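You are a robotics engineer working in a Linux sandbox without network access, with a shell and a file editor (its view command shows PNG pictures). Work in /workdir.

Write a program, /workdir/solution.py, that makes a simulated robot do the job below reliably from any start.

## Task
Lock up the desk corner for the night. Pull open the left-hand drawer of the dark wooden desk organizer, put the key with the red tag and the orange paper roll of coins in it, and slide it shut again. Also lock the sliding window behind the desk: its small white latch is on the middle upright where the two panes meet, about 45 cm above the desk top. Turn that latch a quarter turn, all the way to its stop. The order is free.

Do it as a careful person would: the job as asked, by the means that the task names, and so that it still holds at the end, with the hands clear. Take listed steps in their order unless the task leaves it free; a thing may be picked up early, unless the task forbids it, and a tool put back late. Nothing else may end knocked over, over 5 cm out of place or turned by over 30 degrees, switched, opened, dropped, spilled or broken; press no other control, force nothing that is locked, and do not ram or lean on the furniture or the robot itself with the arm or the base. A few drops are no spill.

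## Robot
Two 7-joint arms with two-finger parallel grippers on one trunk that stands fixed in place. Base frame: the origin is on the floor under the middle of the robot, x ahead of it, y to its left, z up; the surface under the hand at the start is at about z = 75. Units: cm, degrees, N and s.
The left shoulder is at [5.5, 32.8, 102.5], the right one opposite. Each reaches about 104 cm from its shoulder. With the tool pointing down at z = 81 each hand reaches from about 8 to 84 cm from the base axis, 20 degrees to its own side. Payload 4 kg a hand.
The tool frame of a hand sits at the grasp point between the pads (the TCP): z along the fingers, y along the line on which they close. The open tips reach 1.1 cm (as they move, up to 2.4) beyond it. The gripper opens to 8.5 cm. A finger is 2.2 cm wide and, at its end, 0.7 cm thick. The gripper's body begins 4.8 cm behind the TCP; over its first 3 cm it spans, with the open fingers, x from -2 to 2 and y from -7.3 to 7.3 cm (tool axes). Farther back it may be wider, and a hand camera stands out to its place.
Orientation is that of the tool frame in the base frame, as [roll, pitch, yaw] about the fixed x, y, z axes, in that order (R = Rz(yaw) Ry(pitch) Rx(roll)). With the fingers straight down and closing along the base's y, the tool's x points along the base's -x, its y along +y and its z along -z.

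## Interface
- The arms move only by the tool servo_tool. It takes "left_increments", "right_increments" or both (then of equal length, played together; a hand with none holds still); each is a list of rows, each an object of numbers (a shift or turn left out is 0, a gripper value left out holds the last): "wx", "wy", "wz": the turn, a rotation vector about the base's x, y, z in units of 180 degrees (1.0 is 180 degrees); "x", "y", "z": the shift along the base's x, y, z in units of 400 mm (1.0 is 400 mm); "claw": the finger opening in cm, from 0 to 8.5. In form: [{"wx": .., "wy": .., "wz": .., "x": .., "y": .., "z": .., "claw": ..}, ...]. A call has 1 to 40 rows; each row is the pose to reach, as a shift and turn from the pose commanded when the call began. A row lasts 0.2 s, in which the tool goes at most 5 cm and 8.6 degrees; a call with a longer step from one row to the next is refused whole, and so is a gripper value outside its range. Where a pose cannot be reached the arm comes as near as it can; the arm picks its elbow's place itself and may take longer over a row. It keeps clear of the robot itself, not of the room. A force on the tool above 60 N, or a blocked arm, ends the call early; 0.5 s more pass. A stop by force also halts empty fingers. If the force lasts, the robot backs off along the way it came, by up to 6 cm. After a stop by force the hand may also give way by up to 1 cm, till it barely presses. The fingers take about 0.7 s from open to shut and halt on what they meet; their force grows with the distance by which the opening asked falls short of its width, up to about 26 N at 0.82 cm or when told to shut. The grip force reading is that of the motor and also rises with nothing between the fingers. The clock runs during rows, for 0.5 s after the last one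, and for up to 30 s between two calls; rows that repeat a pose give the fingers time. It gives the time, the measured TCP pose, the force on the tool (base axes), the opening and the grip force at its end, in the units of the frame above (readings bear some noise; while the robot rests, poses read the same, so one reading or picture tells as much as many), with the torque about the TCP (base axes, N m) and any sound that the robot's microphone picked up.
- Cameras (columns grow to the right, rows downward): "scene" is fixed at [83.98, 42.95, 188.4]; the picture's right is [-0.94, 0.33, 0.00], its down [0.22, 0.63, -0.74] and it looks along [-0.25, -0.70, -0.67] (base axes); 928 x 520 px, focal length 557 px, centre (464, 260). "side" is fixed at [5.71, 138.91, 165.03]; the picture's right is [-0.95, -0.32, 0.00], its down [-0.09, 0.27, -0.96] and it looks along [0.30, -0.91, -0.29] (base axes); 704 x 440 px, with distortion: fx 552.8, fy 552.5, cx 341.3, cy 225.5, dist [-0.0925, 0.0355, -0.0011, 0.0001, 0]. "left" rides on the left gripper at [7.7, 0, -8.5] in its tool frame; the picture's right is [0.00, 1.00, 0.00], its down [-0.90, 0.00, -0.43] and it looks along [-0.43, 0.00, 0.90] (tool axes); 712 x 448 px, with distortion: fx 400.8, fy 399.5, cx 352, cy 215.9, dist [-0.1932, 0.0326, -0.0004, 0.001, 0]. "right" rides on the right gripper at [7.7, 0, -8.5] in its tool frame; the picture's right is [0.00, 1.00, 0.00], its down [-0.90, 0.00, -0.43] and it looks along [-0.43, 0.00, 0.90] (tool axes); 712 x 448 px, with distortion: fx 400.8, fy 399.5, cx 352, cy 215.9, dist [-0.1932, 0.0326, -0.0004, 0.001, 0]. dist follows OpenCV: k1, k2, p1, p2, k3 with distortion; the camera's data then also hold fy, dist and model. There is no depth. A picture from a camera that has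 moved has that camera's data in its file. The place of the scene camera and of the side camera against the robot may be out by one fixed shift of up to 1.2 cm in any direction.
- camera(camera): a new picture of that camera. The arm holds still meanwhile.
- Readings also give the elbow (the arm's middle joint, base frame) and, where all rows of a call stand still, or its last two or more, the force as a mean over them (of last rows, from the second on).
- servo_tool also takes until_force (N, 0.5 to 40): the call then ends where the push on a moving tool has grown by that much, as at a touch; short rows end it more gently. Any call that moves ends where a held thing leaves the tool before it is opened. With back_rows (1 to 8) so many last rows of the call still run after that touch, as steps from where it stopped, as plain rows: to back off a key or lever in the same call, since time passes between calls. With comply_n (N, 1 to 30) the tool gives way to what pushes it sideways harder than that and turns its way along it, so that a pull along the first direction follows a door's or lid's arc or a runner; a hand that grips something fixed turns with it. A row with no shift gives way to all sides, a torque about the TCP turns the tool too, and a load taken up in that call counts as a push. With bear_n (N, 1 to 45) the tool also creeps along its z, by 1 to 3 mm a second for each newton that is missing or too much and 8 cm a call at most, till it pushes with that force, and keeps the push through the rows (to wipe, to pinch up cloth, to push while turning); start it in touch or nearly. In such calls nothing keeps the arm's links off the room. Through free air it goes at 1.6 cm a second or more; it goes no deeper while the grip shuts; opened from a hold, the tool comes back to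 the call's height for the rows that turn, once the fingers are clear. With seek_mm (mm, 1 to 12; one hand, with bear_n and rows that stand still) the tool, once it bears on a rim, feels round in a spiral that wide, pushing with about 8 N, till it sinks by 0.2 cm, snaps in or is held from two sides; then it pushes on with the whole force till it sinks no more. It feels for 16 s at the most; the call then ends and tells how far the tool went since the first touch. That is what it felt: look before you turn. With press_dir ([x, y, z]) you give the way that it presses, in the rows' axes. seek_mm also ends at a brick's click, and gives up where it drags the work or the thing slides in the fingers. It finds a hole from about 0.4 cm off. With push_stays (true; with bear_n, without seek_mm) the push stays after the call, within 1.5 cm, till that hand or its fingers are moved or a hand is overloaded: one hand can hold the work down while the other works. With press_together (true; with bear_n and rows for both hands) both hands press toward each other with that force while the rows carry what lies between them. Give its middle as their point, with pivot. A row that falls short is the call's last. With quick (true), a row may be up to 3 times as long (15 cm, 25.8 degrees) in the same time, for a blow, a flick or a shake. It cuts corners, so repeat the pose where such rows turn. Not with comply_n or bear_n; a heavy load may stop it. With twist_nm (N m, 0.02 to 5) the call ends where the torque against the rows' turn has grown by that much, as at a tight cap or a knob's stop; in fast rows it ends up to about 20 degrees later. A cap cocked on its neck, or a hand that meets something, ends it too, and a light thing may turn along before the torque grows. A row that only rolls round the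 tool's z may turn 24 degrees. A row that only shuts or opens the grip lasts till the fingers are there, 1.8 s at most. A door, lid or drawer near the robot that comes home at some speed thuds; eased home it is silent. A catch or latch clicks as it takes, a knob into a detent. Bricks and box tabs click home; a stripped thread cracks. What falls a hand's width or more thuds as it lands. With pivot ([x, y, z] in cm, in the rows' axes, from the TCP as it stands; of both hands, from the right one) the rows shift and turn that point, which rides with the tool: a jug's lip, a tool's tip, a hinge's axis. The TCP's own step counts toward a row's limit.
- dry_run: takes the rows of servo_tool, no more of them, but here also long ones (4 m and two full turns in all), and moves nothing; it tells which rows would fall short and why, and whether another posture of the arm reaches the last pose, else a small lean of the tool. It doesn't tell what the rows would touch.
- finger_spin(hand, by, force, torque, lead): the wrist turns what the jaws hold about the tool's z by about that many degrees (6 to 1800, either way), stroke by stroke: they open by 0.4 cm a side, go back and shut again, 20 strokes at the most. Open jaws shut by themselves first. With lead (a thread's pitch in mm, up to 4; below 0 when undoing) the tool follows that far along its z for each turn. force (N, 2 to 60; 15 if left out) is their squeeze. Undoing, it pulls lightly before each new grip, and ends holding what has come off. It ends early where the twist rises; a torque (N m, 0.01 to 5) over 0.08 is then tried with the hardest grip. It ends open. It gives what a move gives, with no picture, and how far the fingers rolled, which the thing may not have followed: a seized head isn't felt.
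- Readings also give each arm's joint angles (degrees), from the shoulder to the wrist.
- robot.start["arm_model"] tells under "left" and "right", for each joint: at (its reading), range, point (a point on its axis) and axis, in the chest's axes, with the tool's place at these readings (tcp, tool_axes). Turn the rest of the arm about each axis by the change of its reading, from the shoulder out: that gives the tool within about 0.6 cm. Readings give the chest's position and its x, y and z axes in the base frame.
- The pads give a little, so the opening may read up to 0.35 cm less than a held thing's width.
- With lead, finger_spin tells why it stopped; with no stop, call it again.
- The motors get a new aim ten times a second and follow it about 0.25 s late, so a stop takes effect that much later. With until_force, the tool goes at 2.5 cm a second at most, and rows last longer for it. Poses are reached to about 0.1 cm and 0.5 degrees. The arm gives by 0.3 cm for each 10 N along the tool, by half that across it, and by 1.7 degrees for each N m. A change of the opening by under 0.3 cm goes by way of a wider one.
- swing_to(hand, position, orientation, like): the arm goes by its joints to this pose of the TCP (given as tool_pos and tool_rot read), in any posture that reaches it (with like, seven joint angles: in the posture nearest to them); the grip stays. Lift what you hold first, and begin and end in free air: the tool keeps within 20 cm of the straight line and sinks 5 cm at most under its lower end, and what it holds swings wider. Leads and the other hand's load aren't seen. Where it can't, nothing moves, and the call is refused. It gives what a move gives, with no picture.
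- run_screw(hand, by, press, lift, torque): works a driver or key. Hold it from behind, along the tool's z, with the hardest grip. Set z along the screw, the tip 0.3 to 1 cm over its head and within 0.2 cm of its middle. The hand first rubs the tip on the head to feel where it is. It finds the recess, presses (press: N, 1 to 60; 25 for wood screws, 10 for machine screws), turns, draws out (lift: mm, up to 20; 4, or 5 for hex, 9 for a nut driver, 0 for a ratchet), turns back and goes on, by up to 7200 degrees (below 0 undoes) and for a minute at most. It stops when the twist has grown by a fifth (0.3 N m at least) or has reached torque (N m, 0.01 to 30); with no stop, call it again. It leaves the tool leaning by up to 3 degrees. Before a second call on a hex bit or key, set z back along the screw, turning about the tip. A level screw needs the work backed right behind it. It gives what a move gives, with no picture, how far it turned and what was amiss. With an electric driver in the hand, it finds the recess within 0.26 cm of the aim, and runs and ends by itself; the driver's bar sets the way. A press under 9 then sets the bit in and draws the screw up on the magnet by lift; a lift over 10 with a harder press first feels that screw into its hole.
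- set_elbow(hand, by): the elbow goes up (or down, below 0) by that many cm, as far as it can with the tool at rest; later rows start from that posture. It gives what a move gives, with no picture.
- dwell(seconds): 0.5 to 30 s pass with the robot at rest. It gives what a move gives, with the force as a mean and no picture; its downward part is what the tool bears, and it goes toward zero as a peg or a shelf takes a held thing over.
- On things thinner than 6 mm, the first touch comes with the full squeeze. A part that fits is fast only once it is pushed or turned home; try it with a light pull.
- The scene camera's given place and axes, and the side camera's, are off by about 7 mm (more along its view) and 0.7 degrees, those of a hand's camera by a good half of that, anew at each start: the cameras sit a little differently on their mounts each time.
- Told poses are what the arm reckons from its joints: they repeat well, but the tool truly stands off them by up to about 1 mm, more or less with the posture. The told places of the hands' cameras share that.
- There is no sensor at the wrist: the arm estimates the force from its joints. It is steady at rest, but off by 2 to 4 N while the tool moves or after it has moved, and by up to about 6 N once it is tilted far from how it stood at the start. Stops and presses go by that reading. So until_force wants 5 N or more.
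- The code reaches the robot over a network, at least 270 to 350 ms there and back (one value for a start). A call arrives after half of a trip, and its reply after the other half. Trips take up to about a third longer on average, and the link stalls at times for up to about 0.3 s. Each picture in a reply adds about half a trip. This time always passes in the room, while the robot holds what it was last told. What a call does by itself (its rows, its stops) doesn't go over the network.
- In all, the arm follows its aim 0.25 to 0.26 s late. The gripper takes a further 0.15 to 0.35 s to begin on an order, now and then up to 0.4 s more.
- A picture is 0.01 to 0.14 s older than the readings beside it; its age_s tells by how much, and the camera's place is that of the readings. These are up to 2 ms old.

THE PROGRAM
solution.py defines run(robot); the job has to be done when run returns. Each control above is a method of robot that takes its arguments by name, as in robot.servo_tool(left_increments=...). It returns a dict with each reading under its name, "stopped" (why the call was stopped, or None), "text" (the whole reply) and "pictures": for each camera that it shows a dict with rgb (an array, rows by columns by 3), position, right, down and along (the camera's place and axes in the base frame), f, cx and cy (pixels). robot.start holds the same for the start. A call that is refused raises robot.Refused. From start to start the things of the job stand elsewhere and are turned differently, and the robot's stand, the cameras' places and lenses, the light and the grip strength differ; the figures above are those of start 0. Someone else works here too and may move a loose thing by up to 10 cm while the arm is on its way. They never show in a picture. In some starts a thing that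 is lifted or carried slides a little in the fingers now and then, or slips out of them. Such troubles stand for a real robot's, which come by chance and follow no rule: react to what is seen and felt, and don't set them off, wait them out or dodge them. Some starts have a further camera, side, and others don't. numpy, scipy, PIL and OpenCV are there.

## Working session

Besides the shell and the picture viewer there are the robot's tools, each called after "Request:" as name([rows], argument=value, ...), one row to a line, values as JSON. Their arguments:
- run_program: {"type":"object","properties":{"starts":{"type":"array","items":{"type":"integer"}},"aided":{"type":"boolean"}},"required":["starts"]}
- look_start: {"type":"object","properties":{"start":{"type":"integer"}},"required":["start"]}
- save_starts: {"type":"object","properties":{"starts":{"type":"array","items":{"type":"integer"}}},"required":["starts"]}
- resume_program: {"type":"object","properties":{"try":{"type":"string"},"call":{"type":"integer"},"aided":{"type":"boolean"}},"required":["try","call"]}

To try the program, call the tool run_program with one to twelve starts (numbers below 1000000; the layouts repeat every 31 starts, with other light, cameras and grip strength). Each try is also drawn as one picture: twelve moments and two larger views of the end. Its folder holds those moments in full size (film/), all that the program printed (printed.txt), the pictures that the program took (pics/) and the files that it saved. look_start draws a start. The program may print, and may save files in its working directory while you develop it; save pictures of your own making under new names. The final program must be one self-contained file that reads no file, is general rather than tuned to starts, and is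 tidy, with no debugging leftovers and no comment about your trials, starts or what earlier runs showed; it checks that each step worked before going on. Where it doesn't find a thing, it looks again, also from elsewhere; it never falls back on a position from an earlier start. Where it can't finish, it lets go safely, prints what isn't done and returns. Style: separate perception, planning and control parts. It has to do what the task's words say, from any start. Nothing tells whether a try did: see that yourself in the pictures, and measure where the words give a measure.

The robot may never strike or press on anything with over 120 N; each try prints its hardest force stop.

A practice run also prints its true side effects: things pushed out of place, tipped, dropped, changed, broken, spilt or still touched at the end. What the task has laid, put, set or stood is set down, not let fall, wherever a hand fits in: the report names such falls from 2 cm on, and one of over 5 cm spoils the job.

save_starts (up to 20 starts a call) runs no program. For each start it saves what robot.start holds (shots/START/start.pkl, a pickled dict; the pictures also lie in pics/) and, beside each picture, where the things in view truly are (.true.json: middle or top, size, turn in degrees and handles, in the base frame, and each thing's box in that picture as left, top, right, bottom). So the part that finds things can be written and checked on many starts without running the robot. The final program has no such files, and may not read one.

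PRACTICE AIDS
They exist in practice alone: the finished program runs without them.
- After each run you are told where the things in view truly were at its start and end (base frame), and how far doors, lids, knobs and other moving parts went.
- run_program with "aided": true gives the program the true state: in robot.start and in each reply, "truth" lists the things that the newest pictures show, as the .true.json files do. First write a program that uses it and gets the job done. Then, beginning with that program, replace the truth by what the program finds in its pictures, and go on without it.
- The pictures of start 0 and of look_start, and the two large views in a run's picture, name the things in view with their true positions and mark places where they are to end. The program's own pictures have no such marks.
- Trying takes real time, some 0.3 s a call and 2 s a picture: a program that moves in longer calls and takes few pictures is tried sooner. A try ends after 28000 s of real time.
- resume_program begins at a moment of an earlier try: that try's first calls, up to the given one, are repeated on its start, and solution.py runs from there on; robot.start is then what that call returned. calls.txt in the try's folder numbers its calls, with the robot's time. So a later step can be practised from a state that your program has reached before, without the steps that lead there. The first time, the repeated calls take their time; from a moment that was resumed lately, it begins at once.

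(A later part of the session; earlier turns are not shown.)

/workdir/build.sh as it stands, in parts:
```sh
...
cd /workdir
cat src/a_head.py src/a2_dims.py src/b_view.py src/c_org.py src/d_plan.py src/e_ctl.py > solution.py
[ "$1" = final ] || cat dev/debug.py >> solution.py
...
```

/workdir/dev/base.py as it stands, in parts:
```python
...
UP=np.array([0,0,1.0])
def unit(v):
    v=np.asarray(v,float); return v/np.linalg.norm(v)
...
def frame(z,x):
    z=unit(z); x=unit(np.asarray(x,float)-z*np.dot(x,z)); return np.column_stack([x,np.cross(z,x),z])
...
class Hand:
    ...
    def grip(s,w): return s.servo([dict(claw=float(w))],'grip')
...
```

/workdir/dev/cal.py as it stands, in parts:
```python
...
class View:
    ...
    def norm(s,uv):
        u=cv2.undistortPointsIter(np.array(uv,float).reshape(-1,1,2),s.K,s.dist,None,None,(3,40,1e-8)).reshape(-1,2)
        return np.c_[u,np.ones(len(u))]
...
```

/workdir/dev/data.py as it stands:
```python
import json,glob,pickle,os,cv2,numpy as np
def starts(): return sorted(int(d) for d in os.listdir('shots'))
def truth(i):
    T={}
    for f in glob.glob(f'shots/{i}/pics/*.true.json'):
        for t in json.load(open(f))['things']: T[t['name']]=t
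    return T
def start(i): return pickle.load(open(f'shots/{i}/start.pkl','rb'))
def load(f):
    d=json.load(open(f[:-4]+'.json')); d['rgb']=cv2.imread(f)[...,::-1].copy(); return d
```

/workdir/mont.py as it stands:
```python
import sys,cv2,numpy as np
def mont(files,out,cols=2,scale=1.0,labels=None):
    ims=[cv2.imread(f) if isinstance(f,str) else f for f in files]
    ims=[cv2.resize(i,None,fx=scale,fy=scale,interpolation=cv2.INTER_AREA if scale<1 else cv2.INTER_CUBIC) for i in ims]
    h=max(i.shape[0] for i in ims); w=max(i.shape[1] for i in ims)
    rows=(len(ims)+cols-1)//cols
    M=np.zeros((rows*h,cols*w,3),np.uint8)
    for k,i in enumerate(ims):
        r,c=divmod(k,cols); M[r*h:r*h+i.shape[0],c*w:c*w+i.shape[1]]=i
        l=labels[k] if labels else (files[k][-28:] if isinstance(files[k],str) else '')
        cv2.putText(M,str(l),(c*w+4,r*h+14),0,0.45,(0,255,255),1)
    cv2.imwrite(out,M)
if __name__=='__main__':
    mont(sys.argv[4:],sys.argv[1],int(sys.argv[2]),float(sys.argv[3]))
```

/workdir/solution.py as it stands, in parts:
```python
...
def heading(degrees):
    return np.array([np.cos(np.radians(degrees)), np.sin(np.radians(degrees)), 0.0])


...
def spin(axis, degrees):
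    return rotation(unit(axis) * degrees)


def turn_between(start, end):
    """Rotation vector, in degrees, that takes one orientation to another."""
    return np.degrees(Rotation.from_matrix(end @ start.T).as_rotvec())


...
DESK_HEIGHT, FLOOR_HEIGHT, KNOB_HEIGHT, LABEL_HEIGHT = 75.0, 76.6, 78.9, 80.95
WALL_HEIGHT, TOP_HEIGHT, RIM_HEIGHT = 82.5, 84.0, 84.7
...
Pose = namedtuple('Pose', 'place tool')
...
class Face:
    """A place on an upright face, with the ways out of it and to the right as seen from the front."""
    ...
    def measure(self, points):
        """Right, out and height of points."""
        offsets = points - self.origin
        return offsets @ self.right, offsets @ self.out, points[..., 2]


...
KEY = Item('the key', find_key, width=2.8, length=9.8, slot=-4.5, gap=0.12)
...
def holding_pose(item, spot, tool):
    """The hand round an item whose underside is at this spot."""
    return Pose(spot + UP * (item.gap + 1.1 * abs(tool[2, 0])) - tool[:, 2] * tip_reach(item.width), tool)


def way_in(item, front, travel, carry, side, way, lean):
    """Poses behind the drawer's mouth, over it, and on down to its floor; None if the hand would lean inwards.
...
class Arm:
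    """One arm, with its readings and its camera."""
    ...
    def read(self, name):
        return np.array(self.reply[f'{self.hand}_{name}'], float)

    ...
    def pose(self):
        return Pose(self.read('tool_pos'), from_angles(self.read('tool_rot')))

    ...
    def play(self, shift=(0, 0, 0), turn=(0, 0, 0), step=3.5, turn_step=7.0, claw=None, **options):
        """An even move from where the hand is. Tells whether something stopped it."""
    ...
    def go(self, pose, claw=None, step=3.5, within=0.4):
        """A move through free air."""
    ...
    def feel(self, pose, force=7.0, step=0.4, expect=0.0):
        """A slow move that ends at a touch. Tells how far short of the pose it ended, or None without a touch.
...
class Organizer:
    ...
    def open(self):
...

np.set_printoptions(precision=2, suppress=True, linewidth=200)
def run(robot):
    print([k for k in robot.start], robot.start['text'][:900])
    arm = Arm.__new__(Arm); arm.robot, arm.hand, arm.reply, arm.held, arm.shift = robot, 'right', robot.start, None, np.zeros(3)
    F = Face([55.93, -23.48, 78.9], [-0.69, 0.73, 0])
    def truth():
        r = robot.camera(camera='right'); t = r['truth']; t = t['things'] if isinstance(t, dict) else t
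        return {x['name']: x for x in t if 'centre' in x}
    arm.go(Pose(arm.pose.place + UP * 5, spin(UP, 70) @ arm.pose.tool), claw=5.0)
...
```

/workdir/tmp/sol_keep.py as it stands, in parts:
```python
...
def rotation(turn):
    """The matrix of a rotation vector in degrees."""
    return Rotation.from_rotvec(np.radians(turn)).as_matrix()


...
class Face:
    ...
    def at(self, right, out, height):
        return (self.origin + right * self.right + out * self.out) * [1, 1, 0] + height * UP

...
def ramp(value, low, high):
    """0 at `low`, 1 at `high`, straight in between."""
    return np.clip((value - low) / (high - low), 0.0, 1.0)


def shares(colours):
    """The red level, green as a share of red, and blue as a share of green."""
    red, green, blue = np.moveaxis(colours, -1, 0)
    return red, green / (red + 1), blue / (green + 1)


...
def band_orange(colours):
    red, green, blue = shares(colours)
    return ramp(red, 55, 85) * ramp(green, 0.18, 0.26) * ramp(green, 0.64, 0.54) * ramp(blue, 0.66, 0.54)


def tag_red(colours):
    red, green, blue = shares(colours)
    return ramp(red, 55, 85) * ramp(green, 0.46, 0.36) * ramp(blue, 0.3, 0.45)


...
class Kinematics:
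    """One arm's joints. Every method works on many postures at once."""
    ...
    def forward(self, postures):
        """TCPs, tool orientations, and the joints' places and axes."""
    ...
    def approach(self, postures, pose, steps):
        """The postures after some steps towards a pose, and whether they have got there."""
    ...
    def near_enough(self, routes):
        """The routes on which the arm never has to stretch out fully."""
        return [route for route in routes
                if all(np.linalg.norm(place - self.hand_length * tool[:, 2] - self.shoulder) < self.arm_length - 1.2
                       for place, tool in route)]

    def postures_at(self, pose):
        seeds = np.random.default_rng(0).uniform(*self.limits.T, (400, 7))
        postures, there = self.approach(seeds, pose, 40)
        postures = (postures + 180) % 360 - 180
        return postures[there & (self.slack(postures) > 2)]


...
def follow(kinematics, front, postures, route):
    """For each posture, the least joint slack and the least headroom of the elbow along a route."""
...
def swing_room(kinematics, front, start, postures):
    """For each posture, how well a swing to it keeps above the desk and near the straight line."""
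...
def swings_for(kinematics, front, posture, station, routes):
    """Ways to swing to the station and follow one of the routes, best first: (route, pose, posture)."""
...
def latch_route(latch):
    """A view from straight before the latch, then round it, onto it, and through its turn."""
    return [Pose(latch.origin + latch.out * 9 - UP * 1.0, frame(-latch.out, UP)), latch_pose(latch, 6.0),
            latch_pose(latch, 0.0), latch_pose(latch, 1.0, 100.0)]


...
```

Request:
resume_program(try="011_start4", call=69, aided=true)

```text
start 4: the program ran to its end; ended at 175 s after 20 calls; force stops 0; side effects: truck key was dropped, not set down; ignition key was let fall 8 cm into its place; picture: runs/013_start4/film.png
truly, at the start (base frame, cm): stamp drawer middle [60.4, -28.2, 78.2], slid to 0.0 (shut 0.0, open 11.0); ignition key middle [68.0, -22.6, 84.4], turned -45.0 degrees; coin roll middle [58.4, -29.3, 85.2], turned -23.0 degrees; window latch middle [79.3, -84.6, 121.9], turned to 90.0 degrees (shut 0.0, open 90.0); glasses case lid middle [41.0, -44.8, 87.0], turned to -0.0 degrees (shut 0.0, open 100.0); glasses case middle [41.0, -44.8, 85.0], turned -133.0 degrees; desk organizer middle [51.8, -40.9, 79.8], turned -137.0 degrees; clip drawer middle [38.7, -48.9, 78.2], slid to 0.0 (shut 0.0, open 11.0); knitted hat middle [46.7, -61.1, 87.6]; stuffed tote bag middle [60.1, 53.0, 93.9], turned -135.0 degrees
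truly, at the end (base frame, cm): stamp drawer middle [53.0, -20.4, 78.2], slid to 10.78 (shut 0.0, open 11.0); ignition key middle [57.8, -18.9, 77.0], turned 42.0 degrees; stamp drawer top [55.0, -22.5, 76.6], turned -136.0 degrees; coin roll middle [49.9, -23.9, 77.8], turned -47.0 degrees; window latch middle [79.3, -84.6, 121.9], turned to 90.0 degrees (shut 0.0, open 90.0); stamp booklet middle [57.7, -20.5, 76.6], its own corners [[52.7, -19.3, 76.6], [59.4, -25.4, 76.6], [62.7, -21.6, 76.6], [56.0, -15.6, 76.6]], 100% lying open; stamp booklet middle [62.8, -17.1, 76.6], its own corners [[57.9, -15.4, 76.6], [63.9, -22.1, 76.6], [67.6, -18.7, 76.6], [61.6, -12.0, 76.6]], 100% lying open; stamp booklet middle [52.9, -24.8, 76.6], its own corners [[47.9, -23.6, 76.6], [54.5, -29.7, 76.6], [57.9, -26.1, 76.6], [51.4, -19.9, 76.6]], 100% lying open; stamp booklet middle [48.4, -29.2, 76.6], its own corners [[43.4, -28.1, 76.6], [50.1, -34.0, 76.6], [53.4, -30.3, 76.6], [46.7, -24.3, 76.6]], 100% lying open; desk organizer middle [51.8, -40.9, 79.8], turned -136.0 degrees; glasses case lid middle [41.0, -44.8, 87.0], turned to -0.0 degrees (shut 0.0, open 100.0); glasses case middle [41.0, -44.8, 85.0], turned -133.0 degrees; berry box middle [80.6, -46.7, 97.8], turned -136.0 degrees; old modem middle [85.2, -42.1, 97.4], turned -131.0 degrees; plastic document sleeve middle [81.3, -46.7, 90.1], turned -132.0 degrees; tied cable bundle middle [76.6, -50.6, 98.9], turned -83.0 degrees
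truly, parts that move: stamp drawer slides from 0 (shut) to 110 (open) mm: 0 at the start, 0 to 107.8 on the way, 107.8 at the end; window latch turns from 0 (shut) to 90 (open) degrees: 90 at the start, 90 to 90 on the way, 90 at the end; glasses case lid turns from 0 (shut) to 100 (open) degrees: -0 at the start, -0 to -0 on the way, -0 at the end; clip drawer slides from 0 (shut) to 110 (open) mm: 0 at the start, 0 to 0 on the way, 0 at the end
['stopped', 'text', 'clock', 'left_tool_pos', 'left_tool_rot', 'left_wrist_force', 'left_wrist_torque', 'left_grip_width', 'left_grasp_force', 'left_joint angles', 'left_elbow', 'right_tool_pos', 'right_tool_rot', 'right_wrist_force', 'right_wrist_torque', 'right_grip_width', 'right_grasp_force', 'right_joint angles', 'right_elbow', "right joints allow a turn about the tool's z of", 'chest position', 'chest axes', 'stopped in row 1 (right hand)', 'truth', 'pictures', 'arm_model'] clock: 125.5
left_tool_pos: [37.34, 33.55, 112.94]
left_tool_rot: [179.9, 0.0, 179.9]
left_wrist_force: [0.9, 2.4, 0.7]
left_wrist_torque: [-0.38, 0.17, 0.05]
left_grip_width: 8.53
left_grasp_force: 0.0
left_joint angles: [-67.5, 29.7, -105.5, 89.9, 28.8, 97.8, 144.1]
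left_elbow: [12.5, 52.3, 139.31]
right_tool_pos: [55.98, -17.47, 89.57]
right_tool_rot: [180.0, 0.1, 44.6]
right_wrist_force: [-0.4, 0.3, 0.2]
right_wrist_torque: [0.03, -0.18, -0.04]
right_grip_width: 0.0
right_grasp_force: 28.4
right_joint angles: [52.2, 51.9, 69.3, 84.9, -49.0, 77.2, 65.2]
right_elbow: [27.31, -7.09, 127.97]
right joints allow a turn about the tool's z of: [250.0, -190.0]
chest position: [0.01, -0.01, 102.48]
chest axes: [[1.0, 0.0, 0.0], [0.0, 1.0, 0.0], [0.0, 0.0, 1.0]]
stopped in row 1 (right hand): the held thing left the tool; the commanded pose is now the measured one
key (np.float64(-4.08968955491488), np.float64(4.142349408816929), array(77.)) 3.0 0.6479399322631942 -0.7616914363302028
short 0.4093728258448836 (np.float64(-4.098896282342283), np.float64(4.189913459404269), array(78.66))
w 2.67
[56.5, -18.6, 77.0] 20.0 0
up None 2.67 (np.float64(-4.403428954911325), np.float64(3.1727803062045727), array(82.64))
up None 2.67 (np.float64(-4.592679236229972), np.float64(3.7369472416242338), array(82.98))
up None 2.67 (np.float64(-4.537029100902712), np.float64(3.9546696852033403), array(82.88))
up None 2.67 (np.float64(-4.45947730229817), np.float64(3.945411254817947), array(87.97))
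[56.0, -18.3, 85.9] -48.0 1
down None 2.67 (np.float64(-4.493424880377952), np.float64(3.99588463337058), array(82.98))
down None 2.67 (np.float64(-4.453305015374572), np.float64(3.662282480451702), array(82.92))
down None 2.67 (np.float64(-4.503579287897416), np.float64(3.13315820627568), array(82.69))
short 0.6722306416603111
[57.8, -18.9, 77.0] 42.0 0
```

```bash
cd /workdir && python3 - <<'EOF'
s=open('solution.py').read()
a=s.index("np.set_printoptions(precision=2, suppress=True, linewidth=200)\ndef run")
open('tmp/base.py','w').write(s[:a]+'''np.set_printoptions(precision=2, suppress=True, linewidth=200)
def bare(robot):
    arm = Arm.__new__(Arm); arm.robot, arm.hand, arm.reply, arm.held, arm.shift = robot, 'right', robot.start, None, np.zeros(3)
    return arm
def truth(robot):
    r = robot.camera(camera='right'); t = r['truth']; t = t['things'] if isinstance(t, dict) else t
    return {x['name']: x for x in t if 'centre' in x}
''')
EOF
cat tmp/base.py > solution.py; cat >> solution.py <<'EOF'
def run(robot):
    arm = bare(robot); F = Face([55.93, -23.48, 78.9], [-0.69, 0.73, 0])
    def show(tag):
        k = truth(robot).get('ignition key'); p, R = arm.pose
        print(tag, arm.reply['clock'], p, arm.opening, arm.reply['right_grasp_force'], k and ((np.array(k['centre']) - p) @ R, k['yaw'], k['tilt']), arm.reply['stopped'])
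    show('start')
    for i in range(7):
        arm.play(F.out * 1.2); show(i)
    for i in range(4):
        arm.play(F.out * 0.0); show('still')
EOF
```

```text
(no output)
```

Request:
resume_program(try="011_start4", call=66, aided=true)

```text
start 4: the program ran to its end; ended at 139 s after 23 calls; force stops 0; side effects: truck key was dropped, not set down; ignition key was let fall 10 cm into its place; picture: runs/014_start4/film.png
truly, at the start (base frame, cm): stamp drawer middle [60.4, -28.2, 78.2], slid to 0.0 (shut 0.0, open 11.0); ignition key middle [68.0, -22.6, 84.4], turned -45.0 degrees; coin roll middle [58.4, -29.3, 85.2], turned -23.0 degrees; window latch middle [79.3, -84.6, 121.9], turned to 90.0 degrees (shut 0.0, open 90.0); glasses case lid middle [41.0, -44.8, 87.0], turned to -0.0 degrees (shut 0.0, open 100.0); glasses case middle [41.0, -44.8, 85.0], turned -133.0 degrees; desk organizer middle [51.8, -40.9, 79.8], turned -137.0 degrees; clip drawer middle [38.7, -48.9, 78.2], slid to 0.0 (shut 0.0, open 11.0); knitted hat middle [46.7, -61.1, 87.6]; stuffed tote bag middle [60.1, 53.0, 93.9], turned -135.0 degrees
truly, at the end (base frame, cm): stamp drawer middle [53.0, -20.4, 78.2], slid to 10.78 (shut 0.0, open 11.0); ignition key middle [55.5, -16.7, 77.0], turned -79.0 degrees; stamp drawer top [55.0, -22.5, 76.6], turned -136.0 degrees; coin roll middle [49.9, -23.9, 77.8], turned -46.0 degrees; window latch middle [79.3, -84.6, 121.9], turned to 90.0 degrees (shut 0.0, open 90.0); stamp booklet middle [57.6, -20.4, 76.6], its own corners [[52.6, -19.0, 76.6], [59.0, -25.3, 76.6], [62.5, -21.8, 76.6], [56.1, -15.4, 76.6]], 100% lying open; stamp booklet middle [62.1, -16.2, 76.6], its own corners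 [[57.2, -14.6, 76.6], [63.3, -21.2, 76.6], [67.0, -17.8, 76.6], [60.9, -11.2, 76.6]], 100% lying open; stamp booklet middle [52.9, -24.8, 76.6], its own corners [[47.9, -23.6, 76.6], [54.5, -29.7, 76.6], [57.9, -26.1, 76.6], [51.3, -19.9, 76.6]], 100% lying open; stamp booklet middle [48.4, -29.2, 76.6], its own corners [[43.4, -28.1, 76.6], [50.1, -34.0, 76.6], [53.4, -30.3, 76.6], [46.7, -24.3, 76.6]], 100% lying open; desk organizer middle [51.8, -40.9, 79.8], turned -136.0 degrees; glasses case lid middle [41.0, -44.8, 87.0], turned to -0.0 degrees (shut 0.0, open 100.0); glasses case middle [41.0, -44.8, 85.0], turned -133.0 degrees; plastic document sleeve middle [81.3, -46.7, 90.1], turned -132.0 degrees; berry box middle [80.6, -46.7, 97.8], turned -136.0 degrees; clip drawer middle [38.7, -48.9, 78.2], slid to 0.0 (shut 0.0, open 11.0); old modem middle [85.2, -42.1, 97.4], turned -131.0 degrees
truly, parts that move: stamp drawer slides from 0 (shut) to 110 (open) mm: 0 at the start, 0 to 108.3 on the way, 107.8 at the end; window latch turns from 0 (shut) to 90 (open) degrees: 90 at the start, 90 to 90 on the way, 90 at the end; glasses case lid turns from 0 (shut) to 100 (open) degrees: -0 at the start, -0 to -0 on the way, -0 at the end; clip drawer slides from 0 (shut) to 110 (open) mm: 0 at the start, 0 to 0 on the way, 0 at the end; berry box wall-side flap turns from -88 (shut) to 175 (open) degrees: 22 at the start, 22 to 22 on the way, 22 at the end; writing board slides from 0 (shut) to 300 (open) mm: 0 at the start, 0 to 0 on the way, 0 at the end; berry box rear flap turns from -88 (shut) to 175 (open) degrees: -0 at the start, -0 to -0 on the way, -0 at the end
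start 122.0 [ 61.96 -23.36  89.64] 2.75 35.1 (array([-0.48,  0.26,  2.14]), -48.0, 1) None
0 123.5 [ 61.15 -22.56  89.59] 2.75 35.1 (array([-0.4 ,  0.2 ,  2.09]), -48.0, 1) None
1 125.0 [ 60.31 -21.69  89.64] 2.75 34.6 (array([-0.43,  0.13,  2.04]), -48.0, 1) None
2 126.4 [ 59.47 -20.83  89.54] 2.75 34.9 (array([-0.37,  0.13,  2.04]), -48.0, 1) None
3 127.8 [ 58.67 -19.94  89.66] 2.75 0.1 (array([ 0.04, -4.62, 12.63]), -79.0, 0) None
4 129.3 [ 58.69 -19.96  89.64] 0.0 28.3 (array([ 0.04, -4.63, 12.62]), -79.0, 0) stopped in row 1 (right hand): the held thing left the tool; the commanded pose is now the measured one
5 130.8 [ 57.83 -19.07  89.61] 0.0 28.1 (array([ 0.04, -3.41, 12.59]), -79.0, 0) None
6 132.2 [ 57.04 -18.21  89.67] 0.0 27.8 (array([ 0.01, -2.24, 12.65]), -79.0, 0) None
still 133.7 [ 57.03 -18.21  89.66] 0.0 27.6 (array([ 0.02, -2.24, 12.64]), -79.0, 0) None
still 135.1 [ 57.03 -18.21  89.67] 0.0 28.0 (array([ 0.02, -2.24, 12.65]), -79.0, 0) None
still 136.5 [ 57.03 -18.21  89.67] 0.0 28.5 (array([ 0.02, -2.24, 12.65]), -79.0, 0) None
still 138.0 [ 57.03 -18.21  89.67] 0.0 27.8 (array([ 0.02, -2.24, 12.65]), -79.0, 0) None
```

```bash
cd /workdir && cat tmp/base.py > solution.py; cat >> solution.py <<'EOF'
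def run(robot):
    arm = bare(robot); arm.play(UP * 5)
EOF
```

```text
(no output)
```

Request:
resume_program(try="011_start4", call=69, aided=true)

```text
start 4: the program ran to its end; ended at 127 s after 1 calls; force stops 0; side effects: truck key was dropped, not set down; ignition key was let fall 9 cm into its place; picture: runs/015_start4/film.png
truly, at the start (base frame, cm): stamp drawer middle [60.4, -28.2, 78.2], slid to 0.0 (shut 0.0, open 11.0); ignition key middle [68.0, -22.6, 84.4], turned -45.0 degrees; coin roll middle [58.4, -29.3, 85.2], turned -23.0 degrees; window latch middle [79.3, -84.6, 121.9], turned to 90.0 degrees (shut 0.0, open 90.0); glasses case lid middle [41.0, -44.8, 87.0], turned to -0.0 degrees (shut 0.0, open 100.0); glasses case middle [41.0, -44.8, 85.0], turned -133.0 degrees; desk organizer middle [51.8, -40.9, 79.8], turned -137.0 degrees; clip drawer middle [38.7, -48.9, 78.2], slid to 0.0 (shut 0.0, open 11.0); knitted hat middle [46.7, -61.1, 87.6]; stuffed tote bag middle [60.1, 53.0, 93.9], turned -135.0 degrees
truly, at the end (base frame, cm): stamp drawer middle [53.0, -20.4, 78.2], slid to 10.78 (shut 0.0, open 11.0); ignition key middle [56.1, -18.4, 77.0], turned 3.0 degrees; stamp drawer top [55.0, -22.5, 76.6], turned -136.0 degrees; coin roll middle [49.9, -23.9, 77.8], turned -47.0 degrees; window latch middle [79.3, -84.6, 121.9], turned to 90.0 degrees (shut 0.0, open 90.0); stamp booklet middle [57.6, -20.5, 76.6], its own corners [[52.6, -19.1, 76.6], [59.0, -25.5, 76.6], [62.5, -21.9, 76.6], [56.1, -15.6, 76.6]], 100% lying open; stamp booklet middle [62.7, -17.1, 76.6], its own corners [[57.8, -15.5, 76.6], [63.9, -22.1, 76.6], [67.6, -18.7, 76.6], [61.4, -12.1, 76.6]], 100% lying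 open; stamp booklet middle [52.9, -24.8, 76.6], its own corners [[47.9, -23.6, 76.6], [54.5, -29.8, 76.6], [57.9, -26.1, 76.6], [51.4, -19.9, 76.6]], 100% lying open; stamp booklet middle [48.4, -29.2, 76.6], its own corners [[43.4, -28.1, 76.6], [50.1, -34.0, 76.6], [53.4, -30.3, 76.6], [46.7, -24.3, 76.6]], 100% lying open; desk organizer middle [51.8, -40.9, 79.8], turned -136.0 degrees; glasses case lid middle [41.0, -44.8, 87.0], turned to -0.0 degrees (shut 0.0, open 100.0); glasses case middle [41.0, -44.8, 85.0], turned -133.0 degrees; berry box middle [80.6, -46.7, 97.8], turned -136.0 degrees; old modem middle [85.2, -42.1, 97.4], turned -131.0 degrees; plastic document sleeve middle [81.3, -46.7, 90.1], turned -132.0 degrees; tied cable bundle middle [76.6, -50.6, 98.9], turned -83.0 degrees
truly, parts that move: stamp drawer slides from 0 (shut) to 110 (open) mm: 0 at the start, 0 to 107.8 on the way, 107.8 at the end; window latch turns from 0 (shut) to 90 (open) degrees: 90 at the start, 90 to 90 on the way, 90 at the end; glasses case lid turns from 0 (shut) to 100 (open) degrees: -0 at the start, -0 to -0 on the way, -0 at the end; clip drawer slides from 0 (shut) to 110 (open) mm: 0 at the start, 0 to 0 on the way, 0 at the end
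```

```bash
cd /workdir && cat tmp/base.py > solution.py; cat >> solution.py <<'EOF'
def run(robot):
    arm = bare(robot)
    arm.go(Pose(arm.pose.place + UP * 5, spin(UP, 70) @ arm.pose.tool), claw=5.0)
    T = truth(robot); d = T['stamp drawer']; F = Face(np.array(d['handles'][0]) - 10.83 * unit(d['axis']), d['axis'])
    k = T['ignition key']; axis = heading(k['yaw'] - 90); mid = np.array(k['centre']) - 0.65 * axis
    for sgn in (1, -1):
        tool = frame(-UP, sgn * (spin(UP, -22) @ F.out))
        if np.linalg.norm(turn_between(arm.pose.tool, tool)) < 90: break
    g = holding_pose(KEY, mid * [1, 1, 0] + UP * FLOOR_HEIGHT, tool)
    arm.go(Pose(g.place + UP * 9, tool), claw=5.0)
    print('short', arm.feel(Pose(g.place - UP * 0.8, tool), force=6, step=0.25, expect=1.0), F.measure(arm.pose.place))
    arm.play(UP * 0.35); arm.grip(0.0); print('w', arm.opening)
    side = 1 if tool[:, 0] @ axis > 0 else -1
    way = way_in(KEY, F, 10.83, TOP_HEIGHT + 1.5, side, 1, 0)
    for p in way[-2::-1]:
        print('up', arm.feel(p, force=8), arm.opening, F.measure(arm.pose.place))
    print('short', arm.feel(Pose(way[0].place - UP * 2.3, way[0].tool), force=6, step=0.25, expect=1.4))
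    arm.grip(4.4); arm.play(UP * 6); robot.dwell(seconds=2)
    k = truth(robot)['ignition key']; print(k['centre'], k['yaw'], k['tilt'])
    print('short', arm.feel(Pose(way[0].place - UP * 2.3, way[0].tool), force=6, step=0.25, expect=1.4))
    arm.play(UP * 0.3); arm.grip(0.0); print('w', arm.opening)
    for p in way[:-1]:
        print('down', arm.feel(p, force=8), arm.opening, F.measure(arm.pose.place))
    print('short', arm.feel(Pose(way[-1].place - UP * 0.7, way[-1].tool), force=6, step=0.25, expect=1.4))
    arm.grip(4.0); arm.play(UP * 14, step=1.5)
    k = truth(robot)['ignition key']; print(k['centre'], k['yaw'], k['tilt'])
EOF
```

```text
(no output)
```

Request:
resume_program(try="011_start4", call=69, aided=true)

```text
start 4: the program ran to its end; ended at 203 s after 28 calls; force stops 0; side effects: truck key was dropped, not set down; ignition key was let fall 8 cm into its place; picture: runs/016_start4/film.png
truly, at the start (base frame, cm): stamp drawer middle [60.4, -28.2, 78.2], slid to 0.0 (shut 0.0, open 11.0); ignition key middle [68.0, -22.6, 84.4], turned -45.0 degrees; coin roll middle [58.4, -29.3, 85.2], turned -23.0 degrees; window latch middle [79.3, -84.6, 121.9], turned to 90.0 degrees (shut 0.0, open 90.0); glasses case lid middle [41.0, -44.8, 87.0], turned to -0.0 degrees (shut 0.0, open 100.0); glasses case middle [41.0, -44.8, 85.0], turned -133.0 degrees; desk organizer middle [51.8, -40.9, 79.8], turned -137.0 degrees; clip drawer middle [38.7, -48.9, 78.2], slid to 0.0 (shut 0.0, open 11.0); knitted hat middle [46.7, -61.1, 87.6]; stuffed tote bag middle [60.1, 53.0, 93.9], turned -135.0 degrees
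truly, at the end (base frame, cm): stamp drawer middle [52.9, -20.3, 78.2], slid to 10.87 (shut 0.0, open 11.0); ignition key middle [57.5, -18.5, 77.0], turned 41.0 degrees; stamp drawer top [54.9, -22.4, 76.6], turned -136.0 degrees; coin roll middle [49.9, -23.9, 77.8], turned -47.0 degrees; window latch middle [79.3, -84.6, 121.9], turned to 90.0 degrees (shut 0.0, open 90.0); stamp booklet middle [57.5, -20.4, 76.6], its own corners [[52.6, -19.0, 76.6], [59.0, -25.4, 76.6], [62.5, -21.8, 76.6], [56.1, -15.5, 76.6]], 100% lying open; stamp booklet middle [62.7, -17.0, 76.6], its own corners [[57.7, -15.5, 76.6], [64.0, -22.0, 76.6], [67.6, -18.5, 76.6], [61.3, -12.0, 76.6]], 100% lying open; stamp booklet middle [52.9, -24.8, 76.6], its own corners [[47.9, -23.5, 76.6], [54.4, -29.7, 76.6], [57.9, -26.0, 76.6], [51.3, -19.9, 76.6]], 100% lying open; stamp booklet middle [48.3, -29.1, 76.6], its own corners [[43.3, -28.0, 76.6], [50.0, -34.0, 76.6], [53.3, -30.2, 76.6], [46.6, -24.3, 76.6]], 100% lying open; desk organizer middle [51.8, -40.9, 79.8], turned -136.0 degrees; glasses case lid middle [41.0, -44.8, 87.0], turned to -0.0 degrees (shut 0.0, open 100.0); glasses case middle [41.0, -44.8, 85.0], turned -133.0 degrees; berry box middle [80.6, -46.7, 97.8], turned -136.0 degrees; old modem middle [85.2, -42.1, 97.4], turned -131.0 degrees; plastic document sleeve middle [81.3, -46.7, 90.1], turned -132.0 degrees; tied cable bundle middle [76.6, -50.6, 98.9], turned -83.0 degrees
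truly, parts that move: stamp drawer slides from 0 (shut) to 110 (open) mm: 0 at the start, 0 to 108.7 on the way, 108.7 at the end; window latch turns from 0 (shut) to 90 (open) degrees: 90 at the start, 90 to 90 on the way, 90 at the end; glasses case lid turns from 0 (shut) to 100 (open) degrees: -0 at the start, -0 to -0 on the way, -0 at the end; clip drawer slides from 0 (shut) to 110 (open) mm: 0 at the start, 0 to 0 on the way, 0 at the end
short 0.44727008265473395 (np.float64(-4.092425336373995), np.float64(4.168509561201478), array(78.7))
w 2.75
up None 2.75 (np.float64(-4.48217538969462), np.float64(3.1396291522439674), array(82.69))
up None 2.75 (np.float64(-4.593077448289556), np.float64(3.7228107135089012), array(82.92))
up None 2.75 (np.float64(-4.507561408493282), np.float64(3.9962828454301667), array(82.99))
up None 2.75 (np.float64(-4.508756044672042), np.float64(3.9538732610841665), array(87.99))
up None 2.75 (np.float64(-4.478292822113649), np.float64(-4.5073365810171), array(87.84))
short 0.7077018587740777
[62.1, -24.2, 84.4] -49.0 0
short 0.4485732972108201
w 2.75
down None 2.75 (np.float64(-4.5440973649603755), np.float64(-4.583295531383293), array(87.95))
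down None 2.75 (np.float64(-4.38799823760233), np.float64(3.9716932507506786), array(87.97))
down None 2.75 (np.float64(-4.541907198632647), np.float64(4.032619695867467), array(82.93))
down None 2.75 (np.float64(-4.500990909510099), np.float64(3.727290599179254), array(82.95))
down None 2.75 (np.float64(-4.503977499957001), np.float64(3.1190216781603475), array(82.69))
short 0.6735258951951841
[57.5, -18.5, 77.0] 41.0 0
```

```bash
cd /workdir && for s in 1 2 3 4; do echo $s; grep -n "PIC" runs/011_start$s/printed.txt | awk '{print NR, $0}' | grep in_fingers; ls runs/011_start$s/pics/*right.png | tail -n +2 | awk '{printf "%d:%s ", NR, substr($0,length($0)-12,3)}'; echo; done
```

```text
1
7 33:26 PIC right take/in_fingers/look
8 37:29 PIC right lay_in/in_fingers/look
13 59:46 PIC right take/in_fingers/look
14 63:49 PIC right lay_in/in_fingers/look
1:004 2:006 3:009 4:021 5:024 6:027 7:033 8:037 9:045 10:047 11:049 12:052 13:058 14:062 15:074 16:086 17:092 18:094 19:096 20:098 21:101 22:121 
2
7 33:26 PIC right take/in_fingers/look
10 49:38 PIC right take/in_fingers/look
11 53:41 PIC right lay_in/in_fingers/look
15 72:56 PIC right take/in_fingers/look
16 76:59 PIC right lay_in/in_fingers/look
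1:004 2:006 3:009 4:023 5:025 6:028 7:034 8:040 9:043 10:049 11:053 12:061 13:063 14:066 15:072 16:076 17:088 18:099 19:105 20:107 21:109 
3
7 33:26 PIC right take/in_fingers/look
8 37:29 PIC right lay_in/in_fingers/look
14 62:48 PIC right take/in_fingers/look
15 66:51 PIC right lay_in/in_fingers/look
1:004 2:006 3:009 4:021 5:024 6:027 7:033 8:037 9:045 10:047 11:050 12:052 13:055 14:061 15:065 16:077 17:088 18:095 19:097 20:099 21:101 22:104 23:124 
4
7 33:26 PIC right take/in_fingers/look
8 37:29 PIC right lay_in/in_fingers/look
21 87:64 PIC right take/in_fingers/look
22 91:67 PIC right lay_in/in_fingers/look
1:004 2:006 3:009 4:022 5:024 6:027 7:033 8:037 9:045 10:047 11:049 12:052 13:054 14:058 15:061 16:063 17:066 18:068 19:072 20:074 21:081 22:084 23:090 24:101 25:107 26:110 27:112 28:114 29:118 30:139 
```

```bash
cd /workdir && sed -n 24,60p runs/011_start2/printed.txt | cut -c1-220; python3 mont.py tmp/m1.png 3 0.75 runs/011_start1/pics/0{58,62}_right.png runs/011_start2/pics/0{34,49,72}_right.png runs/011_start3/pics/0{61,77}_right.png runs/011_start4/pics/0{81,90}_right.png
```

```text
19 PIC right stow/search/look
    sight the roll of coins (array([ 9.12, -4.7 , 85.25]), 57.0) | true (array([ 9.31, -4.99, 85.2 ]), 58.0, 22)
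20 servo stow/take/go t53 r [ 9.14 -4.33 91.63] w 8.48 F [1.2, 0.7, 0.9] q [-144  -55 -115   67  -48   84  121] ez 126 
21 PIC right stow/take/look
    sight the roll of coins (array([ 9.05, -4.88, 85.25]), 57.26) | true (array([ 9.31, -4.99, 85.2 ]), 58.0, 22)
22 servo stow/take/go t56 r [ 9.01 -4.49 89.79] w 4.05 F [-1.1, 1.2, -0.7] q [-144  -56 -116   68  -49   82  122] ez 125 
23 servo stow/take/feel t61 r [ 8.97 -4.4  86.24] w 4.05 F [0.2, 0.5, 0.6] q [-144  -59 -117   70  -51   79  123] ez 124 stopped in row 21 (right hand): TOUCH
24 servo stow/take t62 r [ 8.98 -4.39 86.75] w 4.05 F [-1.4, 1.4, 1.2] q [-144  -59 -117   70  -51   79  123] ez 124 
25 servo stow/take/grip t64 r [ 8.98 -4.35 86.76] w 2.32 F [0.0, 0.4, -0.3] q [-144  -59 -117   70  -51   80  123] ez 124 
26 PIC right take/in_fingers/look
    in_fingers -0.03555259716721621 | true (array([-0.37, -0.02,  1.56]), 23)
27 servo stow/lay_in/go t66 r [ 8.98 -4.5  88.49] w 2.32 F [0.1, 1.8, -2.1] q [-144  -57 -116   69  -50   81  123] ez 125 
28 servo stow/lay_in/go t68 r [ 4.54 -4.18 88.56] w 1.11 F [0.1, -0.3, 1.1] q [-147  -59 -122   58  -47   83  146] ez 124 
Trying again: the roll of coins slipped out of the fingers.
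29 servo stow/let_go t69 r [ 4.53 -4.   88.77] w 0.0 F [-0.9, 1.0, 0.6] q [-147  -59 -122   58  -47   84  146] ez 124 stopped in row 3 (right hand): the held thing left the tool; the commanded pose is now the measured on
30 servo stow/search/go t71 r [  2.03  -2.38 101.21] w 8.53 F [-0.8, 0.6, 1.3] q [-147  -54 -118   41  -43   97  136] ez 127 
31 PIC right stow/search/look
    sight the roll of coins (array([ 4.51, -4.64, 85.25]), 89.99) | true (array([ 4.57, -4.9 , 85.2 ]), 90.0, 22)
32 servo stow/take/go t73 r [ 4.44 -4.25 91.58] w 8.53 F [0.8, 0.9, 1.8] q [-148  -58 -121   55  -47   87  146] ez 125 
33 PIC right stow/take/look
    sight the roll of coins (array([ 4.48, -4.65, 85.25]), 89.84) | true (array([ 4.57, -4.9 , 85.2 ]), 90.0, 22)
34 servo stow/take/go t76 r [ 4.42 -4.24 89.9 ] w 4.05 F [-1.1, -0.7, 0.3] q [-148  -59 -121   56  -47   86  146] ez 124 
35 servo stow/take/feel t81 r [ 4.44 -4.27 86.24] w 4.05 F [0.4, -0.1, 2.8] q [-147  -61 -123   60  -48   81  147] ez 123 stopped in row 22 (right hand): TOUCH
36 servo stow/take t82 r [ 4.5  -4.33 86.81] w 4.05 F [-0.3, 0.0, -0.2] q [-147  -60 -123   59  -48   82  147] ez 123 
37 servo stow/take/grip t84 r [ 4.5  -4.33 86.77] w 2.27 F [-0.8, -0.7, -0.3] q [-148  -60 -123   59  -48   82  147] ez 123 
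38 PIC right take/in_fingers/look
    in_fingers 0.05931671611090726 | true (array([-0.26,  0.04,  1.57]), 22)
39 servo stow/lay_in/go t86 r [ 4.37 -4.22 88.48] w 2.27 F [-0.3, -0.2, -2.7] q [-148  -59 -122   58  -47   84  146] ez 123 
40 servo stow/lay_in/go t87 r [ 4.46 -4.14 88.42] w 2.27 F [0.9, 0.5, -3.6] q [-147  -59 -122   59  -47   82  147] ez 124 
41 PIC right lay_in/in_fingers/look
    in_fingers 0.06059385813044222 | true (array([-0.22,  0.05,  1.62]), 22)
42 servo stow/lay_in/go t90 r [ 4.46  4.05 88.51] w 2.27 F [0.8, 0.8, -2.9] q [-136  -56 -120   68  -46   80  144] ez 126 
43 servo stow/lay_in/feel t98 r [ 4.39  3.99 79.38] w 2.27 F [-0.2, 0.6, -1.7] q [-136  -62 -124   74  -52   70  148] ez 121 stopped in row 39 (right hand): TOUCH
44 servo stow/lay_in/grip t100 r [ 4.37  3.99 79.41] w 3.65 F [0.8, 0.2, -0.6] q [-136  -62 -124   74  -52   70  148] ez 121 
45 servo stow/lay_in/go t103 r [ 4.43  3.98 92.53] w 3.65 F [0.1, -0.3, 0.3] q [-136  -54 -119   65  -45   84  142] ez 127 
46 servo stow/search/go t104 r [  1.98  -2.44 101.08] w 8.53 F [0.4, 0.9, 0.3] q [-147  -54 -118   41  -44   97  137] ez 126 
47 PIC right stow/search/look
```

View /workdir/tmp/m1.png

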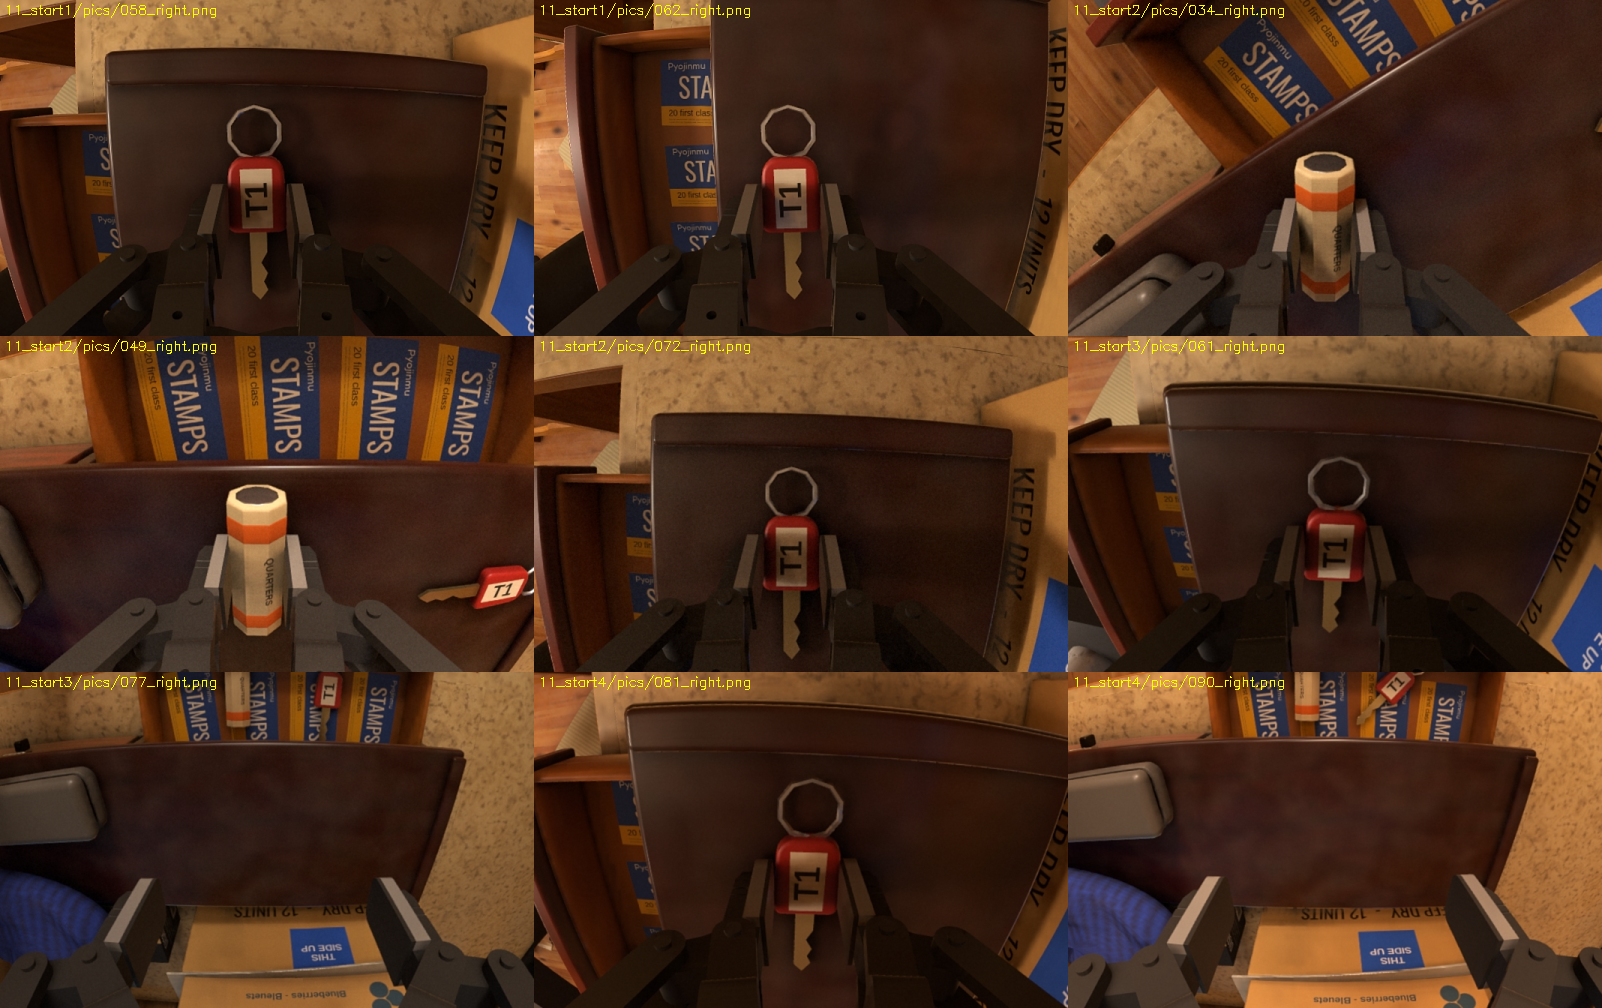

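```bash
cd /workdir && cat > tmp/c.py <<'EOF'
import sys; sys.path.insert(0,'.'); sys.path.insert(0,'dev')
from data import *
for f in ('a_head','a2_dims','b_view','c_org','d_plan'): exec(open(f'src/{f}.py').read())
np.set_printoptions(precision=2,suppress=True,linewidth=200)
ims=[]
for f in ['011_start1/pics/058','011_start2/pics/072','011_start3/pics/061','011_start4/pics/081','011_start4/pics/033','011_start2/pics/034']:
    p=load(f'runs/{f}_right.png'); c=cv2.GaussianBlur(p['rgb'].astype(np.float32),(0,0),1.2)
    crop=c[120:440,260:460]
    r,g,b=shares(crop)
    m=(g<0.45)&(r>30)
    print(f,'red pct',np.percentile(r[m],[10,50,90]),'g',np.percentile(g[m],[10,50,90]),'b',np.percentile(b[m],[10,50,90]),'wood',c[60:100,400:460].reshape(-1,3).mean(0))
    col=np.vstack([np.clip(crop*1.5,0,255)[...,::-1],np.dstack([tag_red(crop),band_orange(crop),ramp(g,0.46,0.36)])*255]); ims.append(col)
cv2.imwrite('tmp/m1.png',np.hstack(ims))
EOF
python3 tmp/c.py
```

```text
011_start1/pics/058 red pct [ 32.7   54.61 132.65] g [0.15 0.23 0.44] b [0.4  0.53 0.65] wood [59.16 32.21 18.18]
011_start2/pics/072 red pct [ 32.15  43.07 105.19] g [0.15 0.39 0.44] b [0.39 0.5  0.62] wood [140.99  98.16  56.42]
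011_start3/pics/061 red pct [ 31.93  43.71 111.7 ] g [0.18 0.32 0.44] b [0.4  0.56 0.68] wood [51.25 28.99 15.35]
011_start4/pics/081 red pct [32.   38.49 93.93] g [0.17 0.42 0.44] b [0.38 0.5  0.59] wood [46.56 21.51 10.88]
011_start4/pics/033 red pct [ 35.52  69.92 168.22] g [0.3  0.35 0.42] b [0.14 0.28 0.44] wood [52.   27.65 16.54]
011_start2/pics/034 red pct [ 34.14  44.31 156.09] g [0.34 0.41 0.44] b [0.21 0.5  0.68] wood [77.12 59.7  57.47][ WARN:0@0.390] global loadsave.cpp:1063 imwrite_ Unsupported depth image for selected encoder is fallbacked to CV_8U.
```

View /workdir/tmp/m1.png

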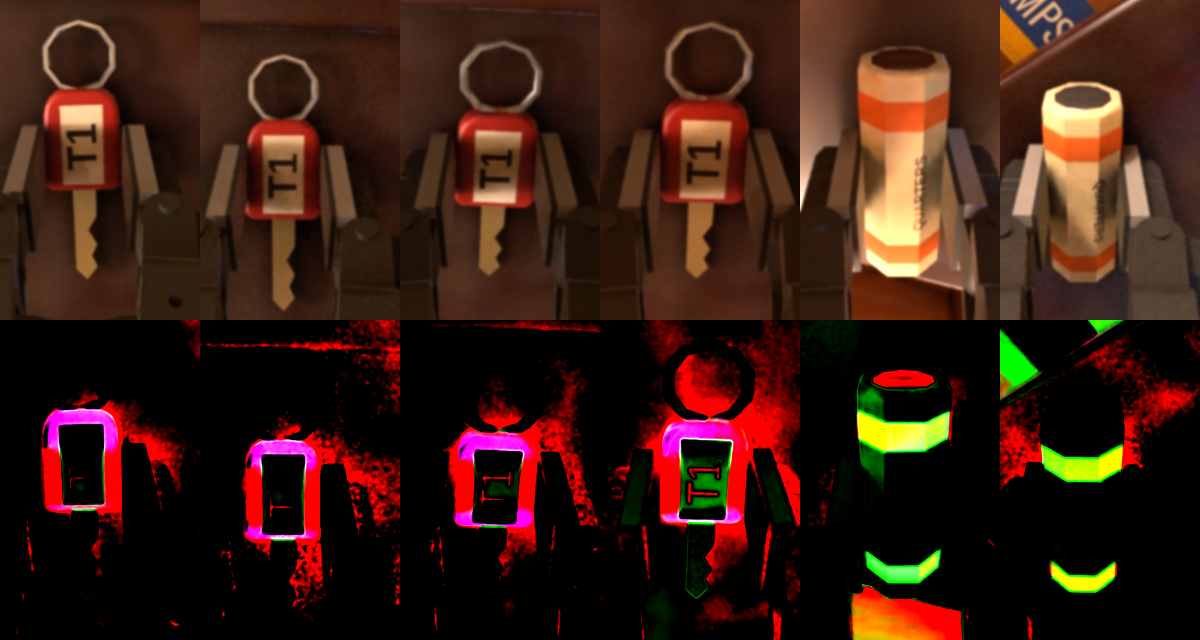

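```bash
cd /workdir && cat > tmp/l.py <<'EOF'
import sys,time; sys.path.insert(0,'.'); sys.path.insert(0,'dev')
from data import *
for f in ('a_head','a2_dims','b_view','c_org','d_plan'): exec(open(f'src/{f}.py').read())
np.set_printoptions(precision=0,suppress=True,linewidth=200)
s=start(2); T=truth(2); d=T['stamp drawer']; F=Face(d['handles'][0],d['axis']); K=Kinematics(s,'right')
L=Face(F.at(25.7,-61.7,122),F.out); route=latch_route(L)
ov=lambda r,o: Pose(F.at(r,o,125),frame(-F.out,UP))
def trace(q,route):
    q=np.array(q,float)[None]
    t,R,_,_=K.forward(q); prev=Pose(t[0],R[0])
    for p in route:
        sh,tu=p.place-prev.place,turn_between(prev.tool,p.tool); n=int(max(np.linalg.norm(sh)/4,np.linalg.norm(tu)/10))+1
        for a in np.arange(1,n+1)/n:
            q,there=K.approach(q,Pose(prev.place+sh*a,rotation(tu*a)@prev.tool),3)
        J=K.forward(q)[2][0]; print('   ',q[0],there[0],'elbow',np.array(F.measure(J[3])),'wrist',np.array(F.measure(J[5]))); prev=p
print('model from first'); trace([-129,-49,-114,75,56,36,-102],[ov(24,-24),Pose(L.at(0,22,123),ov(0,0).tool)]+route)
q=np.array([-146,-67,-80,88,64,-15,-132.]); print('from actual'); trace(q,route)
st=L.at(0,34,125); pose=Pose(st,route[0].tool); P=K.postures_at(pose); sl,ro=follow(K,F,P,[pose]+route); print(len(P),(sl>0).sum(),(ro>-3).sum(),((sl>0)&(ro>-3)).sum())
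for r,p,po in swings_for(K,F,q,st,[route]): print(po,follow(K,F,po[None],[pose]+route),swing_room(K,F,q,po[None]))
print(len(K.near_enough([route])),[np.linalg.norm(p-31*t[:,2]-K.shoulder) for p,t in route])
EOF
python3 tmp/l.py; grep -n REFUSED runs/011_start2/printed.txt
```

```text
model from first
    [-119.  -55.  -81.  104.   76.    1. -131.] True elbow [ 25.  38. 126.] wrist [ 24.   7. 125.]
    [-146.  -69.  -78.   89.   63.  -18. -133.] True elbow [ 19.  21. 117.] wrist [ 26.  -9. 123.]
    [-165.  -68.  -92.   66.   72.   -9. -141.] True elbow [ 23.   9. 118.] wrist [ 26. -22. 121.]
    [-168.  -61. -106.   63.   35.   -0. -182.] True elbow [ 25.   9. 123.] wrist [ 25. -22. 122.]
    [-180.  -61. -120.   47.   38.    8. -177.] True elbow [ 30.   3. 122.] wrist [ 25. -28. 122.]
    [-180.  -58. -129.   52.   79.   10. -110.] True elbow [ 31.   4. 125.] wrist [ 26. -27. 122.]
from actual
    [-165.  -67.  -93.   66.   71.   -8. -139.] True elbow [ 23.   9. 118.] wrist [ 26. -22. 121.]
    [-168.  -61. -106.   63.   32.   -0. -179.] True elbow [ 25.   9. 123.] wrist [ 25. -22. 122.]
    [-180.  -61. -119.   47.   35.    7. -175.] True elbow [ 30.   3. 122.] wrist [ 25. -28. 122.]
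    [-180.  -58. -127.   52.   77.    9. -109.] True elbow [ 31.   4. 124.] wrist [ 26. -27. 122.]
294 125 229 97
1 [np.float64(61.75330034816397), np.float64(62.797892906366485), np.float64(67.65489808882148), np.float64(66.40279231440492)]
112:REFUSED servo_tool ['let_go', 'grip'] 8.53 is not a number from 0 to 8.5
```

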